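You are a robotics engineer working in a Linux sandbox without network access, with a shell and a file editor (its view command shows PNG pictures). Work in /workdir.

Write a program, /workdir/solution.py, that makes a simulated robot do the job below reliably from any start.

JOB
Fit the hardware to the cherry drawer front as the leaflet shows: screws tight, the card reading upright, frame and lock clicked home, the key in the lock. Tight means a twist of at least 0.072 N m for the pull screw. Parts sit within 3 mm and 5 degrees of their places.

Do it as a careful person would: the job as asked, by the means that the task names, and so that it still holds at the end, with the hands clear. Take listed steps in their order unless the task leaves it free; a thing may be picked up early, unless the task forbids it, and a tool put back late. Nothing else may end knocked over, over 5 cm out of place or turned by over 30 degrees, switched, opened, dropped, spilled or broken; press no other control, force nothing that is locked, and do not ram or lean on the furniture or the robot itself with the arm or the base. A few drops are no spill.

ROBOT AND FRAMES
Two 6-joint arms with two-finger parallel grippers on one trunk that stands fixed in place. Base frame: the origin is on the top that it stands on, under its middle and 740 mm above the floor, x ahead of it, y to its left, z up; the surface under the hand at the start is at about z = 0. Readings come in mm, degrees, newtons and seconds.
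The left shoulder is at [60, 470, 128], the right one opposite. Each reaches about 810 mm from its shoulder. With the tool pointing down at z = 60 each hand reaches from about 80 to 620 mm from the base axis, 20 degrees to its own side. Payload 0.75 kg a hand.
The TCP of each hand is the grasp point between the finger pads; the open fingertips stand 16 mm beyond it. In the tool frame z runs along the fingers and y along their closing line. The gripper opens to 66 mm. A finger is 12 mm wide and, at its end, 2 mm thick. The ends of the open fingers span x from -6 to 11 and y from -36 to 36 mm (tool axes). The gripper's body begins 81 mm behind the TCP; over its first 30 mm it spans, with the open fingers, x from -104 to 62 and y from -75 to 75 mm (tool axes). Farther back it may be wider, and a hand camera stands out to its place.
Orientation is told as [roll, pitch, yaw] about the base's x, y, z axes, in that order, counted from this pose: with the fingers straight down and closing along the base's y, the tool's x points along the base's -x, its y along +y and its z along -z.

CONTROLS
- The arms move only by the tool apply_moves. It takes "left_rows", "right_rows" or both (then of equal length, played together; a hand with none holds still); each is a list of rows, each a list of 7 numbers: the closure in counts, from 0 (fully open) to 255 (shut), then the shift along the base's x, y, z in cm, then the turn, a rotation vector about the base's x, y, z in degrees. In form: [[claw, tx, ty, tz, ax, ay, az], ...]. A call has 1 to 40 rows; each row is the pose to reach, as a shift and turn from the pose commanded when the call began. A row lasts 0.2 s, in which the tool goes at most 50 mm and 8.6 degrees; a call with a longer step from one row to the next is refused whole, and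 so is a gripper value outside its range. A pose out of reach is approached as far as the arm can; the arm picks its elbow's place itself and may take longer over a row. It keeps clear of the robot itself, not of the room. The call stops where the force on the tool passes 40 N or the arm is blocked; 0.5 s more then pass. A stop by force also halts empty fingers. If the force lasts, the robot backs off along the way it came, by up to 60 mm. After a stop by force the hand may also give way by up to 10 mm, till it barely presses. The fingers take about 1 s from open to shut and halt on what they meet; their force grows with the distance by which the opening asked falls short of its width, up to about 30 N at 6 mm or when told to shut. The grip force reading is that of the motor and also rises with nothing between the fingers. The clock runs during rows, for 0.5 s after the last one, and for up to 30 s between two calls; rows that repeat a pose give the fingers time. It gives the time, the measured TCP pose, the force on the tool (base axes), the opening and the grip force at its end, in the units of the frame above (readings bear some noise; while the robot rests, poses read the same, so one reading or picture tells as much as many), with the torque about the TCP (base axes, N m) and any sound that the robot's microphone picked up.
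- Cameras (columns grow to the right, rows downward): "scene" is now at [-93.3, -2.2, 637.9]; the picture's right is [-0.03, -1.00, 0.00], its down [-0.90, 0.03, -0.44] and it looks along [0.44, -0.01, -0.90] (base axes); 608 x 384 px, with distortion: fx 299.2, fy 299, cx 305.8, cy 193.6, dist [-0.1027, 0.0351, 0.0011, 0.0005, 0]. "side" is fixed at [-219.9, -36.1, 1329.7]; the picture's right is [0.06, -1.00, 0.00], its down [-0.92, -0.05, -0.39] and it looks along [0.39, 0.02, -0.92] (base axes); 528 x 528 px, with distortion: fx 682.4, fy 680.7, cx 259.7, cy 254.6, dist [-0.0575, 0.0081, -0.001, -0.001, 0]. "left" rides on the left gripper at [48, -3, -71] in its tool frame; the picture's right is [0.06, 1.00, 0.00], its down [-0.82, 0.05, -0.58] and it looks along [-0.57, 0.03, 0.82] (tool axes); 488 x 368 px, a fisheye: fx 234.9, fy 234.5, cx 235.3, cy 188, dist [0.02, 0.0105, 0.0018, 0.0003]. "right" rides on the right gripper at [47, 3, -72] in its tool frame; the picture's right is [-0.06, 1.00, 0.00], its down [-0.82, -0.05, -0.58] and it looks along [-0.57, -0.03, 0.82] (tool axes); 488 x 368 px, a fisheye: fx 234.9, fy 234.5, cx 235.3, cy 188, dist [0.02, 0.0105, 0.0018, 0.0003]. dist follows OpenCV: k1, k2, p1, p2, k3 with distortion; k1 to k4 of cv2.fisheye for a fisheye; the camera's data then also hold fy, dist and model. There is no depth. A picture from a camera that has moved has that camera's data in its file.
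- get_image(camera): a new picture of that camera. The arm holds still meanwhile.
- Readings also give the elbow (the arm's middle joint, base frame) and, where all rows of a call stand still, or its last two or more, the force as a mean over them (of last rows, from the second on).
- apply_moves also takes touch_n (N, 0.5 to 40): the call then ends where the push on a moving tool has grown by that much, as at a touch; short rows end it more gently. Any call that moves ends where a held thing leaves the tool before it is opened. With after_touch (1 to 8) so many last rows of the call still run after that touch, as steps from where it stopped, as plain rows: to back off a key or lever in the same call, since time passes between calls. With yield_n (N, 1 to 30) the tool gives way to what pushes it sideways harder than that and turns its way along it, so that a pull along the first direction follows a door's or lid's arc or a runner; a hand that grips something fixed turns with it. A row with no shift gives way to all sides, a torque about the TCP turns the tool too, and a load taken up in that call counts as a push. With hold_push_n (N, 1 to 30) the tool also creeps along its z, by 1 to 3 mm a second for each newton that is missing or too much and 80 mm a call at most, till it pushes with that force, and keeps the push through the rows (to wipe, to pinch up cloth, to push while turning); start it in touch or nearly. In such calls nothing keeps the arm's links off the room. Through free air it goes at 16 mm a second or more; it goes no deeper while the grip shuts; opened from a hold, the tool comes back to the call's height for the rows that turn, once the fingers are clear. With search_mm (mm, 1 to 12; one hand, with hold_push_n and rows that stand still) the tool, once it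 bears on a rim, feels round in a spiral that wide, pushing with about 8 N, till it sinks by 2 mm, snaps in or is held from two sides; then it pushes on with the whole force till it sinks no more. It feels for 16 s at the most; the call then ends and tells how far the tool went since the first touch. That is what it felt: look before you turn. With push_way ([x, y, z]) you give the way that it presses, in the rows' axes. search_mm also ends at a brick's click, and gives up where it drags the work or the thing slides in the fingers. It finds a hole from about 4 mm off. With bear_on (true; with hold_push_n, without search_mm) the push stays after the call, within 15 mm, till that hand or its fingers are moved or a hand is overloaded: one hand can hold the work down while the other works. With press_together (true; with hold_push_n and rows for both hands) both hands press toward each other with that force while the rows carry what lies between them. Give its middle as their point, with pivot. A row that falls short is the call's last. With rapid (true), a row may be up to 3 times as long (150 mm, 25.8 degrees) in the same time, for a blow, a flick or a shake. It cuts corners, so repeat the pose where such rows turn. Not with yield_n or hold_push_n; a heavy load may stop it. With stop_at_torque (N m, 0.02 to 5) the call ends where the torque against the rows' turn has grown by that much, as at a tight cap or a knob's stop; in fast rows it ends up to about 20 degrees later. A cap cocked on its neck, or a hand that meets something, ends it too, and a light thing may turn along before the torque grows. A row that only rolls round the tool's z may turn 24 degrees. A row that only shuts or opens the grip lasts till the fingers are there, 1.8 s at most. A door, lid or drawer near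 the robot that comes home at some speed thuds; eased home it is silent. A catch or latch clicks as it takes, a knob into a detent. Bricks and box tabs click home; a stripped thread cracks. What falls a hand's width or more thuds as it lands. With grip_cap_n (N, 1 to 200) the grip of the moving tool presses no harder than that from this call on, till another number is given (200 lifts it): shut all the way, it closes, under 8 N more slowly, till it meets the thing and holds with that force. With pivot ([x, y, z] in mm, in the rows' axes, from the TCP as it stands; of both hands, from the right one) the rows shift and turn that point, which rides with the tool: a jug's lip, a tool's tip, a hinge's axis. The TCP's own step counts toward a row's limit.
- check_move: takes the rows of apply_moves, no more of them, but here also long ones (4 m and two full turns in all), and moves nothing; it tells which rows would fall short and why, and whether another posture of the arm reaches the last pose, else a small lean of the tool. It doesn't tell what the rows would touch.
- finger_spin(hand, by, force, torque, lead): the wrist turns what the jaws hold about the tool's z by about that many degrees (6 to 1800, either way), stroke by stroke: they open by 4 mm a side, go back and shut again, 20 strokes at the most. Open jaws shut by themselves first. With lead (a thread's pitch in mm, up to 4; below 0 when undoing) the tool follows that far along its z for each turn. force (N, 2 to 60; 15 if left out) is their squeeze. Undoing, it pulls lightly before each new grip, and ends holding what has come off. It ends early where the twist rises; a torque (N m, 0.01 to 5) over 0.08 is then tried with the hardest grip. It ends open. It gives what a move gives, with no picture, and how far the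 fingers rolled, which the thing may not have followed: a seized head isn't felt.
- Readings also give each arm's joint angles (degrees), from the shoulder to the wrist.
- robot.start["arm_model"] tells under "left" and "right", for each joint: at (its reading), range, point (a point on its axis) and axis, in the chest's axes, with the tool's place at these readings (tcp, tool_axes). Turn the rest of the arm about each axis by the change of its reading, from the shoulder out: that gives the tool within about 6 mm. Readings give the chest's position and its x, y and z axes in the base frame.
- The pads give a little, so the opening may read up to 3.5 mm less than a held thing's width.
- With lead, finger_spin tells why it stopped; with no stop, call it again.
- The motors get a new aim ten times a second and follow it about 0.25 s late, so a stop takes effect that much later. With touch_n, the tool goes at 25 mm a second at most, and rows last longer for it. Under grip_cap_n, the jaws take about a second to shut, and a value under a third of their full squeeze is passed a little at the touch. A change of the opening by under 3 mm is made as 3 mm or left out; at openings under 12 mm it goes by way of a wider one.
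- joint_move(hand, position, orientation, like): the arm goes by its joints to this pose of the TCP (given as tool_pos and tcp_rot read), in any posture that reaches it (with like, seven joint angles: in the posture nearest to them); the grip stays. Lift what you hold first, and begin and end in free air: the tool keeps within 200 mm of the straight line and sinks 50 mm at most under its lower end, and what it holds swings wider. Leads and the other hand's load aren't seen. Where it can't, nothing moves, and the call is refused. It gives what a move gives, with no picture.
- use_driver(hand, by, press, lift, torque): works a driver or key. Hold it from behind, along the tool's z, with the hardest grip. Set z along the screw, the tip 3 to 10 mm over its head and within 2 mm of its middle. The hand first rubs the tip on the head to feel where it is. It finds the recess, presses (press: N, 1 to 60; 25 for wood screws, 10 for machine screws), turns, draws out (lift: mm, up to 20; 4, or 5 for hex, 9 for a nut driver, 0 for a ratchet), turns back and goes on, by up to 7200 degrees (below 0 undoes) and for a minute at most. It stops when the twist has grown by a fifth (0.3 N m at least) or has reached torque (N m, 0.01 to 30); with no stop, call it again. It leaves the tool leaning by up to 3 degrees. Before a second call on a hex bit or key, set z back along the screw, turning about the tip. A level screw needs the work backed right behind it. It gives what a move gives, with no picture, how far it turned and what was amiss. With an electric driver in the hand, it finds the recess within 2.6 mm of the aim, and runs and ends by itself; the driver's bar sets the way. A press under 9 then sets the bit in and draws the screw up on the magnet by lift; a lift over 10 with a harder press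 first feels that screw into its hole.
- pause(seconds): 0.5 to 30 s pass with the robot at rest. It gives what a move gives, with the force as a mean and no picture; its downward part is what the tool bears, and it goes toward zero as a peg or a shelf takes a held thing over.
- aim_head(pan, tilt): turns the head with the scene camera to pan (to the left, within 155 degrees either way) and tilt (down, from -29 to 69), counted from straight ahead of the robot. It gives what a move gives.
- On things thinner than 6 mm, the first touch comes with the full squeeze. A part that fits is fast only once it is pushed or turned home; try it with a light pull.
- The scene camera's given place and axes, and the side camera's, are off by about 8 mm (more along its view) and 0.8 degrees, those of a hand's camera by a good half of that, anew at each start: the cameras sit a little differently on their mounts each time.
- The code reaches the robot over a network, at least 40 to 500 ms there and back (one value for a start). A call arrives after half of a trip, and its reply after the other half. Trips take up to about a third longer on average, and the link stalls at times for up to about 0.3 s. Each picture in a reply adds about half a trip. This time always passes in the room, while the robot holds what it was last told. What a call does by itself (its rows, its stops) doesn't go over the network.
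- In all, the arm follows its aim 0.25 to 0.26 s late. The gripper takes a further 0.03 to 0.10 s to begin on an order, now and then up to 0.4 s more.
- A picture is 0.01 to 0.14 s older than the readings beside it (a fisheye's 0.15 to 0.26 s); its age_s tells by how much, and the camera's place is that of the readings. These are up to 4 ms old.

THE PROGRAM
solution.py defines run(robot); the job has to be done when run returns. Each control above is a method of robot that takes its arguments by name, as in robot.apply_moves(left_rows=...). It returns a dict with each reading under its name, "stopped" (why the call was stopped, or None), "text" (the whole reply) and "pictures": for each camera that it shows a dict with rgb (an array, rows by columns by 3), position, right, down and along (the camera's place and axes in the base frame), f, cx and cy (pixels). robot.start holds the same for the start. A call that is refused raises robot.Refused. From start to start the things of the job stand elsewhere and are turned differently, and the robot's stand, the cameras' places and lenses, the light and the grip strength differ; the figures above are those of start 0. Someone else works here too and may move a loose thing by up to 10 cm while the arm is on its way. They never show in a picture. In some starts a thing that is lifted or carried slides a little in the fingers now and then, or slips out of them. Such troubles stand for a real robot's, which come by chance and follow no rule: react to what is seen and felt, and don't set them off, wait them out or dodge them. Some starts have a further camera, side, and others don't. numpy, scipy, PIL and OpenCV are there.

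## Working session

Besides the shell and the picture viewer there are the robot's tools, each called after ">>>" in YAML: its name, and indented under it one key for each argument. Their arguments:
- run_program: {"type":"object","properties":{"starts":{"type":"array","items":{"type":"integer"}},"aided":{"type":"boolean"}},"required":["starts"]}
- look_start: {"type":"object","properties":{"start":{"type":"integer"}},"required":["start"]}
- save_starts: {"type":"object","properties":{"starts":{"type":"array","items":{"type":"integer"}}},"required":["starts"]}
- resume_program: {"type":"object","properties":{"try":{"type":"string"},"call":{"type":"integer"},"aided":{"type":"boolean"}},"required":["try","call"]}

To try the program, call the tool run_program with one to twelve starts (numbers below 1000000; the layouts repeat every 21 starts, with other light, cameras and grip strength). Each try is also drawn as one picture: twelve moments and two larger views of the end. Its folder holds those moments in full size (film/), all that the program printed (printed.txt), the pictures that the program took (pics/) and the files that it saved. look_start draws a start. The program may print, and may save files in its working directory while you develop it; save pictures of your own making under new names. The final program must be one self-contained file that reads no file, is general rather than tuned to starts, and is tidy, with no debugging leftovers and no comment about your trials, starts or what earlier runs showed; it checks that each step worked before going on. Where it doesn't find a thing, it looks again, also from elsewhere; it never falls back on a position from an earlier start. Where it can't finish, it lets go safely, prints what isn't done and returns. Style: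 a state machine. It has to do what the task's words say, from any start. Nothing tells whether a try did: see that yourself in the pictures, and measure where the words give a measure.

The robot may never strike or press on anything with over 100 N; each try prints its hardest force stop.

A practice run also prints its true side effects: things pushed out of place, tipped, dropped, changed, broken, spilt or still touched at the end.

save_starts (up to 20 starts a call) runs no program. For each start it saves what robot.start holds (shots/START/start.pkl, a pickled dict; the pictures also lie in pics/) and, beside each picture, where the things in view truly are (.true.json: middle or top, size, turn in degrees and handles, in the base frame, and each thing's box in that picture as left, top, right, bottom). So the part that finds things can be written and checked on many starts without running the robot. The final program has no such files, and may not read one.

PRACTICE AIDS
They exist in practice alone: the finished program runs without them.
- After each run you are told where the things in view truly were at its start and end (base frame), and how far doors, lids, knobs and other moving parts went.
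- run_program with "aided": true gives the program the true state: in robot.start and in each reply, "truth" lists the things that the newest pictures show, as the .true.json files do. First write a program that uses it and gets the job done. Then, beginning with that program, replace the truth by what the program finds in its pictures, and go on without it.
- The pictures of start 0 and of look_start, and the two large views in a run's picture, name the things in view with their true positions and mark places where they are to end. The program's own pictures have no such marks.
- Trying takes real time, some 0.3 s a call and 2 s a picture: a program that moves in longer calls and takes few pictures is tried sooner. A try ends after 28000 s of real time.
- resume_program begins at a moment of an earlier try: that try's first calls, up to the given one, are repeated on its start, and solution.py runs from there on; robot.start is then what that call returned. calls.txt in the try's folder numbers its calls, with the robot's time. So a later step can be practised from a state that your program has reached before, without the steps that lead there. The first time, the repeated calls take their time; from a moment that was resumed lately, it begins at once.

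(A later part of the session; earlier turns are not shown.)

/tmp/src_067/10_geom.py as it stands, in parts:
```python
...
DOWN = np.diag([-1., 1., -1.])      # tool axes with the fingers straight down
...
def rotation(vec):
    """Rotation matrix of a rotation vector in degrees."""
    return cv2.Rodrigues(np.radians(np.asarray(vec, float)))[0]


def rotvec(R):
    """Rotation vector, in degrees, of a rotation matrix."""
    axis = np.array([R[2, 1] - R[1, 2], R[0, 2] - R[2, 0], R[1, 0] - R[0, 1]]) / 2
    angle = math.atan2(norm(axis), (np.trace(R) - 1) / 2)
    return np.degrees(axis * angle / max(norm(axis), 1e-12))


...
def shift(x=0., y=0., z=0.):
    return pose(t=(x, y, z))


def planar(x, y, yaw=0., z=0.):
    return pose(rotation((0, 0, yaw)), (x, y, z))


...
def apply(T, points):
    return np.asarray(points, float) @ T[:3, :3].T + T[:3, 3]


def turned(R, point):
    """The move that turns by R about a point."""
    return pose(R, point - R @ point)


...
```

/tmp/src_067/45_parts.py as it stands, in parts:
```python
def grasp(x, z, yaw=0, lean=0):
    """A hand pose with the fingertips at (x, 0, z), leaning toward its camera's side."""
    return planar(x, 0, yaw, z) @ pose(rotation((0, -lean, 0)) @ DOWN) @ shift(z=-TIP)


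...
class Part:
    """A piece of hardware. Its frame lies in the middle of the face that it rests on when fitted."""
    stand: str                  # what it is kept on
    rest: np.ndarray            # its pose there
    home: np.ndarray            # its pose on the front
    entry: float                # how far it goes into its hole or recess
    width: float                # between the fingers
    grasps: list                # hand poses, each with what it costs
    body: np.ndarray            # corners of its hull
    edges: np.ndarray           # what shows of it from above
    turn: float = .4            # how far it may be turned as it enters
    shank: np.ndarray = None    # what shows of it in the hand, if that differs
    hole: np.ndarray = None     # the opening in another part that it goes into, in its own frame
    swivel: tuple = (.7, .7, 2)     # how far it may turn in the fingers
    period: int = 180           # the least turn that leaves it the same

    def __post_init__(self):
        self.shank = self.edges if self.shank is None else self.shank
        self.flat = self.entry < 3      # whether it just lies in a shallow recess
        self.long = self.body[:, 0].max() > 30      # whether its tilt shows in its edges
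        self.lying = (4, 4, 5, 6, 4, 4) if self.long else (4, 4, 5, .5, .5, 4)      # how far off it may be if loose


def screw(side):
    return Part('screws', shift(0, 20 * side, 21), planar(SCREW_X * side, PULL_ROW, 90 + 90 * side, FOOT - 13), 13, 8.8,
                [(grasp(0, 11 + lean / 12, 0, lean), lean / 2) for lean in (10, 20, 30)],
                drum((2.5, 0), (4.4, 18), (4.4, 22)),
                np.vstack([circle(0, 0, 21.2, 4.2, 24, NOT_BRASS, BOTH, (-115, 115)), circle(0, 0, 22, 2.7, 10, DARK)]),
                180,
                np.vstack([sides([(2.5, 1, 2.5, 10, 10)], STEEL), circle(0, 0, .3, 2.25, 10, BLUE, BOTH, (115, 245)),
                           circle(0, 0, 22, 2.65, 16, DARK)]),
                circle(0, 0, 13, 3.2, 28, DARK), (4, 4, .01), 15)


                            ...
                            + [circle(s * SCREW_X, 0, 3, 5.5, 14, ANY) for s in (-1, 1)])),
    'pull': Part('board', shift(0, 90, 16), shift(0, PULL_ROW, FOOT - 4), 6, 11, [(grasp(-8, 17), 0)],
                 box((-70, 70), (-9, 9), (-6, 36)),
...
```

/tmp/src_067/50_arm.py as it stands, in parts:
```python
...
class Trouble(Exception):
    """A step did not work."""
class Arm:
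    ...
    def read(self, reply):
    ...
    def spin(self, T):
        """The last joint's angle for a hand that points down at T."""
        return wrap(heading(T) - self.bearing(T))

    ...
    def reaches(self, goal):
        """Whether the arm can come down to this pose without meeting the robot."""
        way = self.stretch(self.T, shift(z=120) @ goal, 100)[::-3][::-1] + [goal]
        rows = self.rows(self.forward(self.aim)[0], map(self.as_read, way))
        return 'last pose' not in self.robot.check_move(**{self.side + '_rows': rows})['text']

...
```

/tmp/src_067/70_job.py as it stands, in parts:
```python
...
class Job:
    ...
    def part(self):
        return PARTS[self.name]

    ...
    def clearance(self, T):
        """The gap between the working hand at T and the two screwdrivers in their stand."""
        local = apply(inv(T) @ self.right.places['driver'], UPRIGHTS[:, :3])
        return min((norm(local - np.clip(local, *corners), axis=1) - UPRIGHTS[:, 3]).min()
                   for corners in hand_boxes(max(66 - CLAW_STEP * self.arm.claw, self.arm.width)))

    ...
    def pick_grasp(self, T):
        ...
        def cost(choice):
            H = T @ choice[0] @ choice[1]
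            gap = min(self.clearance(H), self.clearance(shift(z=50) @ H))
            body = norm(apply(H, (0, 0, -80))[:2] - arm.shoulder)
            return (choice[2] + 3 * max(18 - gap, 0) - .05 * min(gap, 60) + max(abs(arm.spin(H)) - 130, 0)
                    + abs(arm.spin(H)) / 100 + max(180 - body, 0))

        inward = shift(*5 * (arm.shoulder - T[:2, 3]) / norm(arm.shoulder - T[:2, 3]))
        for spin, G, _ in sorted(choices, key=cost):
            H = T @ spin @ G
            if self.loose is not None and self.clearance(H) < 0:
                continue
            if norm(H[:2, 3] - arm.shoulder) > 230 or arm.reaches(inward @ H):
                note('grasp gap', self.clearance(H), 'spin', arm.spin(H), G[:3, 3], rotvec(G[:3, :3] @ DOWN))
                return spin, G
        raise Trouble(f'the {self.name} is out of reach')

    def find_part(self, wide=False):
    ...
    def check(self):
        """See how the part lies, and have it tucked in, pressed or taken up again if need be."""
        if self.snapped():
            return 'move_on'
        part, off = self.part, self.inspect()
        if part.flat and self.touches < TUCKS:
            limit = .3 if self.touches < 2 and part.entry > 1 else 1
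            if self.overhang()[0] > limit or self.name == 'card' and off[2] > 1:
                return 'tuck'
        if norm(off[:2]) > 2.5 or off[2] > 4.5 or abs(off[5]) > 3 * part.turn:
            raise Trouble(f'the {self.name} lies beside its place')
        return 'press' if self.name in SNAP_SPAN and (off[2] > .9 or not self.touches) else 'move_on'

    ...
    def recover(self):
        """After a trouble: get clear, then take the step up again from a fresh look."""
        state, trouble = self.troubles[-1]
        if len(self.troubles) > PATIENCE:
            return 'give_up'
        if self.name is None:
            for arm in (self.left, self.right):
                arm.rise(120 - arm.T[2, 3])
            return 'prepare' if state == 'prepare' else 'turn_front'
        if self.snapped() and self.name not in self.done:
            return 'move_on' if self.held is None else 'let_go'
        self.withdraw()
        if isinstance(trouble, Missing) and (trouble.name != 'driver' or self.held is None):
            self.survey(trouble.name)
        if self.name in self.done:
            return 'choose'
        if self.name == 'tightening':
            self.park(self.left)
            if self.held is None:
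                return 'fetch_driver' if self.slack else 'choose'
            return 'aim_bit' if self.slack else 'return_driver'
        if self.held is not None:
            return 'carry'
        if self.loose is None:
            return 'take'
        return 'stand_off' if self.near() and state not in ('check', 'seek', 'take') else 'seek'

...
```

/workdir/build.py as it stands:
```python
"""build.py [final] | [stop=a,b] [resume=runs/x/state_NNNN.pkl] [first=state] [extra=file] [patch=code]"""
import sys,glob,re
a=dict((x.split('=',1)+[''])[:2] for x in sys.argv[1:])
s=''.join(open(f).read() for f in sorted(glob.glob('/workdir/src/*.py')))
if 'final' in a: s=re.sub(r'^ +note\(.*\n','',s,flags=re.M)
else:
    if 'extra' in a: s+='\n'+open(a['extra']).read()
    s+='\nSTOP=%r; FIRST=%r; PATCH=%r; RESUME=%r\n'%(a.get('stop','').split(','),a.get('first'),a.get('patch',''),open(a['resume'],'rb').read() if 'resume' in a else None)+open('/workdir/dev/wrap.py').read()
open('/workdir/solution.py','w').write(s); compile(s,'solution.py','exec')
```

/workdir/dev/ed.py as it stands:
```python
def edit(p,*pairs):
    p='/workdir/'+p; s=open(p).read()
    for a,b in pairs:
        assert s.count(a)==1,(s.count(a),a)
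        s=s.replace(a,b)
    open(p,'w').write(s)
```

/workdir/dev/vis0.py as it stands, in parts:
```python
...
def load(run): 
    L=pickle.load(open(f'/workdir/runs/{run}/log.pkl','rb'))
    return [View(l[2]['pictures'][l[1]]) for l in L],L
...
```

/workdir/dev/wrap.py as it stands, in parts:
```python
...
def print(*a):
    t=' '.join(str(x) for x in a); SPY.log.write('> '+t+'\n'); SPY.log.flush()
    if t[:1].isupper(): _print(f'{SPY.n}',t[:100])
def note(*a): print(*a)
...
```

```bash
cd /workdir; cat > /tmp/x.py <<'E'
def probe(j):
    arm=j.right
    T=planar(176,-376,-67,30)
    u=(arm.shoulder-T[:2,3])/norm(arm.shoulder-T[:2,3])
    for x,yaw,lean in [(-30,180,l) for l in (0,-10,-20,-30,-40)]+[(-30,180,20),(-30,0,20),(-30,0,30),(30,0,-30),(30,180,30)]:
        out=[]
        for roll in (8,0,-8):
            lo,hi=-32,32
            for _ in range(5):
                d=(lo+hi)/2
                H=shift(*d*u)@T@turned(rotation((roll,0,0)),(0,0,1))@grasp(x,-6,yaw,lean)
                if arm.reaches(H): lo=d
                else: hi=d
            out.append(lo)
        note('probe',x,yaw,lean,out, 'spin',round(arm.spin(H)), apply(inv(shift(*lo*u)@T@turned(rotation((roll,0,0)),(0,0,1))@grasp(x,-6,yaw,lean)),(*arm.shoulder,128)).round())
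E
python3 build.py resume=runs/067_start57/state_0339.pkl first=end extra=/tmp/x.py "patch=probe(j)"
```

```text
(no output)
```

>>> resume_program:
  try: "067_start57"
  call: 339

```text
start 57: the program ran to its end; ended at 567 s after 152 calls; force stops 0; side effects: none; picture: runs/069_start57/film.png
truly, at the start (base frame, mm): cherry drawer front middle [318.0, -34.0, 10.0], turned -101.0 degrees; pull backplate middle [287.0, 280.0, 26.0], turned -82.0 degrees; drawer pull middle [402.0, 296.0, 31.0], turned -82.0 degrees; label card middle [176.0, -376.0, 31.0], turned -67.0 degrees; lock ring middle [229.0, 272.0, 26.0], turned -82.0 degrees; drawer key middle [238.0, 213.0, 25.0], turned -82.0 degrees; pull screw middle [235.0, -265.0, 32.0], turned -101.0 degrees; pull screw middle [274.0, -273.0, 32.0], turned -101.0 degrees; card frame middle [348.0, 289.0, 16.0], turned -82.0 degrees; drawer lock middle [221.0, 332.0, 16.0], turned -82.0 degrees; hardware board middle [313.0, 284.0, 14.0], turned -82.0 degrees; screw block middle [255.0, -269.0, 15.0], turned -101.0 degrees; electric cross screwdriver middle [430.0, -343.0, 159.0], turned -107.0 degrees; drawer front leaflet middle [661.0, -48.0, 133.0], turned -105.0 degrees; way bar (green end pushed in: it drives in; red: o middle [425.0, -341.0, 108.0], slid to 5.0 (shut -5.0, open 5.0); electric cross screwdriver shaft middle [431.0, -342.0, 55.0], turned to -0.0 degrees (shut 0.0, open 360.0)
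truly, at the end (base frame, mm): cherry drawer front middle [270.0, -7.0, 10.0], turned -1.0 degrees; pull backplate middle [270.0, -40.0, 20.0], turned -1.0 degrees; drawer pull middle [270.0, -40.0, 36.0], turned -1.0 degrees; label card middle [176.0, -376.0, 31.0], turned -67.0 degrees; lock ring middle [229.0, 272.0, 26.0], turned -82.0 degrees; drawer key middle [238.0, 213.0, 25.0], turned -82.0 degrees; pull screw middle [210.0, -40.0, 19.0], turned 1.0 degrees; pull screw middle [330.0, -41.0, 19.0], turned 123.0 degrees; card frame middle [348.0, 289.0, 16.0], turned -82.0 degrees; drawer lock middle [221.0, 332.0, 16.0], turned -82.0 degrees; electric cross screwdriver middle [428.0, -344.0, 159.0], turned -106.0 degrees; way bar (green end pushed in: it drives in; red: o middle [425.0, -342.0, 108.0], slid to 5.0 (shut -5.0, open 5.0); cross screwdriver middle [407.0, -423.0, 101.0], turned -107.0 degrees; electric cross screwdriver shaft middle [431.0, -343.0, 55.0], turned to -4837.3 degrees (shut 0.0, open 360.0); tool block middle [419.0, -383.0, 35.0], turned -107.0 degrees; screw block middle [254.0, -271.0, 15.0], turned -103.0 degrees
truly, parts that move: way bar (green end pushed in: it drives in; red: o slides from -5 (shut) to 5 (open) mm: 5 at the start, 5 to 5 on the way, 5 at the end; electric cross screwdriver shaft turns from 0 (shut) to 360 (open) degrees: -0 at the start, -4837.3 to -0 on the way, -4837.3 at the end
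491 Not done: card, frame, ring, lock, key
```

```bash
cd /workdir; grep probe runs/069_start57/log.txt; python3 - <<'E'
import pickle,glob,json
import numpy as np
for s in range(21):
    try: d=json.load(open(glob.glob(f'/workdir/shots/{s}/pics/*scene.true.json')[0]))
    except Exception as e: print(s,e); continue
    d=d if isinstance(d,list) else d.get('things',d)
    o=[]
    for t in d:
        if t['name'] in('label card','screw block'):
            c=np.array(t['centre'][:2])-(60,-470); o.append((t['name'][:5],round(np.linalg.norm(c)),round((t['yaw']-np.degrees(np.arctan2(c[1],c[0])))%180)))
        if t['name'] in('lock ring','drawer lock'):
            c=np.array(t['centre'][:2])-(60,470); o.append((t['name'][-4:],round(np.linalg.norm(c))))
    print(s,sorted(o))
E
```

```text
> probe -30 180 0 [-30.0, -20.0, -10.0] spin 73 [ 74. 165. -66.]
> probe -30 180 -10 [-22.0, -10.0, -2.0] spin 62 [ 85. 158. -53.]
> probe -30 180 -20 [-10.0, 0.0, 6.0] spin 53 [ 94. 150. -39.]
> probe -30 180 -30 [4.0, 10.0, 12.0] spin 44 [101. 144. -23.]
> probe -30 180 -40 [14.0, 14.0, 14.0] spin 38 [106. 143.  -6.]
> probe -30 180 20 [-32, -32, -24.0] spin 94 [ 46. 179. -86.]
> probe -30 0 20 [-10.0, -2.0, 4.0] spin -127 [ -94. -152.  -39.]
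> probe -30 0 30 [4.0, 8.0, 12.0] spin -136 [-101. -144.  -23.]
> probe 30 0 -30 [-32, -32, -24.0] spin -61 [  24. -179.  -62.]
> probe 30 180 30 [-32, -32, -24.0] spin 119 [-24. 179. -62.]
0 [('label', 166, 86), ('lock', 293), ('ring', 324), ('screw', 290, 54)]
1 [('label', 237, 63), ('lock', 304), ('ring', 333), ('screw', 264, 24)]
2 [('label', 161, 66), ('lock', 274), ('ring', 303), ('screw', 334, 44)]
3 [('label', 256, 69), ('lock', 189), ('ring', 248), ('screw', 348, 71)]
4 [('label', 156, 71), ('lock', 232), ('ring', 291), ('screw', 288, 36)]
5 [('label', 177, 76), ('lock', 239), ('ring', 276), ('screw', 280, 47)]
6 [('label', 217, 49), ('lock', 258), ('ring', 306)]
7 [('label', 162, 63), ('lock', 294), ('ring', 293), ('screw', 229, 32)]
8 [('label', 235, 59), ('lock', 194), ('ring', 253), ('screw', 199, 28)]
9 [('label', 305, 22), ('lock', 289), ('ring', 314), ('screw', 304, 173)]
10 [('label', 172, 77), ('lock', 279), ('ring', 320), ('screw', 273, 73)]
11 [('label', 222, 93), ('lock', 212), ('ring', 263), ('screw', 321, 45)]
12 [('label', 239, 111), ('lock', 178), ('ring', 231)]
13 [('label', 177, 96), ('lock', 202), ('ring', 260), ('screw', 212, 60)]
14 [('label', 177, 49), ('lock', 234), ('ring', 285), ('screw', 307, 72)]
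15 [('label', 149, 74), ('lock', 212), ('ring', 260), ('screw', 280, 33)]
16 [('label', 230, 56), ('lock', 241), ('ring', 285), ('screw', 225, 30)]
17 [('label', 294, 73), ('lock', 272), ('ring', 295), ('screw', 227, 34)]
18 [('label', 340, 92), ('lock', 241), ('ring', 293), ('screw', 227, 23)]
19 [('label', 192, 81), ('lock', 218), ('ring', 276)]
20 list index out of range
```

```bash
cd /workdir; python3 - <<'E'
exec(open('dev/ed.py').read())
edit('src/70_job.py',
("""                    + abs(arm.spin(H)) / 100 + max(180 - body, 0))

        inward = shift(*5 * (arm.shoulder - T[:2, 3]) / norm(arm.shoulder - T[:2, 3]))
        for spin, G, _ in sorted(choices, key=cost):
            H = T @ spin @ G
            if self.loose is not None and self.clearance(H) < 0:
                continue
            if norm(H[:2, 3] - arm.shoulder) > 230 or arm.reaches(inward @ H):
                note('grasp gap', self.clearance(H), 'spin', arm.spin(H), G[:3, 3], rotvec(G[:3, :3] @ DOWN))
                return spin, G
        raise Trouble(f'the {self.name} is out of reach')
""","""                    + abs(arm.spin(H)) / 100 + 3 * max(185 - body, 0))

        ranked = [(spin, G) for spin, G, _ in sorted(choices, key=cost)
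                  if self.loose is None or self.clearance(T @ spin @ G) > 0]
        if not ranked:
            raise Trouble(f'the {self.name} lies too close to the screwdrivers')
        inward = arm.shoulder - T[:2, 3]
        spin, G = next(((spin, G) for spin, G in ranked[:10]
                        if norm(inward) > 230 or arm.reaches(shift(*5 * inward / norm(inward)) @ T @ spin @ G)), ranked[0])
        note('grasp gap', self.clearance(T @ spin @ G), 'spin', arm.spin(T @ spin @ G), G[:3, 3], rotvec(G[:3, :3] @ DOWN))
        return spin, G
"""),
("if norm(off[:2]) > 2.5 or off[2] > 4.5 or abs(off[5]) > 3 * part.turn:","if norm(off[:2]) > part.slack or off[2] > part.slack + 2 or abs(off[5]) > 3 * part.turn:"),
("state not in ('check', 'seek', 'take') else 'seek'","state not in ('check', 'take') else 'seek'"),
)
edit('src/45_parts.py',
("    period: int = 180           # the least turn that leaves it the same\n","    period: int = 180           # the least turn that leaves it the same\n    slack: float = 2.5          # how far from its place it may seem to lie\n"),
("(4, 4, .01), 15)","(4, 4, .01), 15, 4)"),
("[(grasp(-8, 17), 0)]","[(grasp(-8, 9), 0)]"))
E
python3 build.py resume=runs/067_start57/state_0339.pkl stop=take:frame
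```

```text
(no output)
```

>>> resume_program:
  try: "067_start57"
  call: 339
  aided: true

```text
start 57: the program ran to its end; ended at 623 s after 54 calls; force stops 0; side effects: none; picture: runs/070_start57/film.png
truly, at the start (base frame, mm): cherry drawer front middle [318.0, -34.0, 10.0], turned -101.0 degrees; pull backplate middle [287.0, 280.0, 26.0], turned -82.0 degrees; drawer pull middle [402.0, 296.0, 31.0], turned -82.0 degrees; label card middle [176.0, -376.0, 31.0], turned -67.0 degrees; lock ring middle [229.0, 272.0, 26.0], turned -82.0 degrees; drawer key middle [238.0, 213.0, 25.0], turned -82.0 degrees; pull screw middle [235.0, -265.0, 32.0], turned -101.0 degrees; pull screw middle [274.0, -273.0, 32.0], turned -101.0 degrees; card frame middle [348.0, 289.0, 16.0], turned -82.0 degrees; drawer lock middle [221.0, 332.0, 16.0], turned -82.0 degrees; hardware board middle [313.0, 284.0, 14.0], turned -82.0 degrees; screw block middle [255.0, -269.0, 15.0], turned -101.0 degrees; electric cross screwdriver middle [430.0, -343.0, 159.0], turned -107.0 degrees; drawer front leaflet middle [661.0, -48.0, 133.0], turned -105.0 degrees; way bar (green end pushed in: it drives in; red: o middle [425.0, -341.0, 108.0], slid to 5.0 (shut -5.0, open 5.0); electric cross screwdriver shaft middle [431.0, -342.0, 55.0], turned to -0.0 degrees (shut 0.0, open 360.0)
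truly, at the end (base frame, mm): cherry drawer front middle [270.0, -7.0, 10.0], turned -1.0 degrees; pull backplate middle [270.0, -40.0, 20.0], turned -1.0 degrees; drawer pull middle [270.0, -40.0, 36.0], turned -1.0 degrees; label card middle [271.0, 25.0, 18.0], turned -1.0 degrees; lock ring middle [229.0, 272.0, 26.0], turned -82.0 degrees; drawer key middle [238.0, 213.0, 25.0], turned -82.0 degrees; pull screw middle [210.0, -40.0, 19.0], turned 1.0 degrees; pull screw middle [330.0, -41.0, 19.0], turned 123.0 degrees; card frame middle [348.0, 289.0, 16.0], turned -82.0 degrees; drawer lock middle [221.0, 332.0, 16.0], turned -82.0 degrees; cross screwdriver middle [407.0, -423.0, 101.0], turned -107.0 degrees; electric cross screwdriver middle [428.0, -344.0, 159.0], turned -106.0 degrees; way bar (green end pushed in: it drives in; red: o middle [425.0, -342.0, 108.0], slid to 5.0 (shut -5.0, open 5.0); card rest middle [176.0, -376.0, 15.0], turned -67.0 degrees; tool block middle [419.0, -383.0, 35.0], turned -107.0 degrees; electric cross screwdriver shaft middle [431.0, -343.0, 55.0], turned to -4837.3 degrees (shut 0.0, open 360.0)
truly, parts that move: way bar (green end pushed in: it drives in; red: o slides from -5 (shut) to 5 (open) mm: 5 at the start, 5 to 5 on the way, 5 at the end; electric cross screwdriver shaft turns from 0 (shut) to 360 (open) degrees: -0 at the start, -4837.3 to -0 on the way, -4837.3 at the end
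393 Not done: frame, ring, lock, key
```

```bash
cd /workdir; python3 dev/lg.py 070 | cut -c1-200 | head -60
```

```text
##### /070_start57
=== take card @341 t=552.3
342 552.3 check_move [] r None None FNone wNone gNone ["right hand would fall short: row 11 (row 11: the arm would meet the robot's body; short by 52.0 mm and 0.0 degrees; no clear posture reaches the
343 552.3 check_move [] r None None FNone wNone gNone ["right hand would fall short: row 11 (row 11: the arm would meet the robot's body; short by 59.0 mm and 0.0 degrees; no clear posture reaches the
344 552.3 check_move [] r None None FNone wNone gNone ["right hand would fall short: row 5 (row 5: the arm would meet the robot's body; short by 37.0 mm and 0.0 degrees; no clear posture reaches the l
345 552.3 check_move [] r None None FNone wNone gNone ["right hand would fall short: row 11 (row 11: the arm would meet the robot's body; short by 56.0 mm and 0.0 degrees; no clear posture reaches the
346 552.3 check_move [] r None None FNone wNone gNone ["right hand would fall short: row 5 (row 5: the arm would meet the robot's body; short by 46.0 mm and 0.0 degrees; no clear posture reaches the l
347 552.3 check_move [] r None None FNone wNone gNone ["right hand would fall short: row 11 (row 11: the arm would meet the robot's body; short by 61.0 mm and 0.0 degrees; no clear posture reaches the
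348 552.3 check_move [] r None None FNone wNone gNone ["right hand would fall short: row 5 (row 5: the arm would meet the robot's body; short by 61.0 mm and 0.0 degrees; no clear posture reaches the l
349 552.3 check_move [] r None None FNone wNone gNone ["right hand would fall short: row 11 (row 11: the arm would meet the robot's body; short by 60.0 mm and 0.0 degrees; no clear posture reaches the
350 552.3 check_move [] r None None FNone wNone gNone ["right hand would fall short: row 5 (row 5: the arm would meet the robot's body; short by 61.0 mm and 0.0 degrees; no clear posture reaches the l
351 552.3 check_move [] r None None FNone wNone gNone ["right hand would fall short: row 11 (row 11: the arm would meet the robot's body; short by 59.0 mm and 0.0 degrees; no clear posture reaches the
> grasp gap 150.6 spin 40.6 [-38. 0. 10.3] [-0.0 0. 0.0]
 1:.95 2:1.00354 561.3 check_move [] r None None FNone wNone gNone ['every row is in reach']
> grasp gap 158.4 spin 36.2 [-38. 0. 10.3] [-0.0 0. 0.0]
 3:.92 4:.92 5:1.00 6:.91 7:.91 8:.98 9:.89 10:.89 11:.98> grasp [ 0.1 0.6 -0.6]
> width 37.7
=== lift card @363 t=573.5
 12:1.00 13:1.00 14:1.00 15:1.00 16:1.00 17:1.00=== carry card @368 t=579.9
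 18:.98 19:.98 20:.98 21:.85> off [ 1.0 11.6 59.0 -0.6 -2.4 2.9]
 22:1.00 23:1.00 24:1.00 25:.90 26:.90> off [-0.0 -0.3 18.3 0.5 0.1 0.2]
=== lay card @372 t=586.5
 27:1.00 28:.98 29:.98 30:.67 31:.69> off [-0.4 1.0 8.9 0.2 0.1 0.5]
 32:1.00 33:1.00 34:1.00 35:.89 36:.89> off [-0.3 -0.5 12.8 -0.0 -0.3 -0.3 ]
 37:1.00 38:1.00 39:1.00 40:.76 41:.76> off [ 0.6 0.1 9.2 0.2 -0.2 -0.0]
 42:1.00 43:1.00 44:1.00 45:.69 46:.69> off [ 0.0 -0.0 9.1 0.0 -0.2 0.0]
=== let_go card @386 t=603.8
=== check card @389 t=609.4
 47:.83 48:.83 49:1.00 50:1.00 51:1.00> lies [ 0.1 -0.1 0.2 0.0 -0.0 0.1] 1.0
=== move_on card @390 t=609.4
=== choose card @391 t=611.5
=== take frame @393 t=623.1
> Not done: frame ring lock key
real 100 s
```

```bash
cd /workdir && python3 build.py && rm -rf /tmp/src_071 && cp -r src /tmp/src_071
```

```text
(no output)
```

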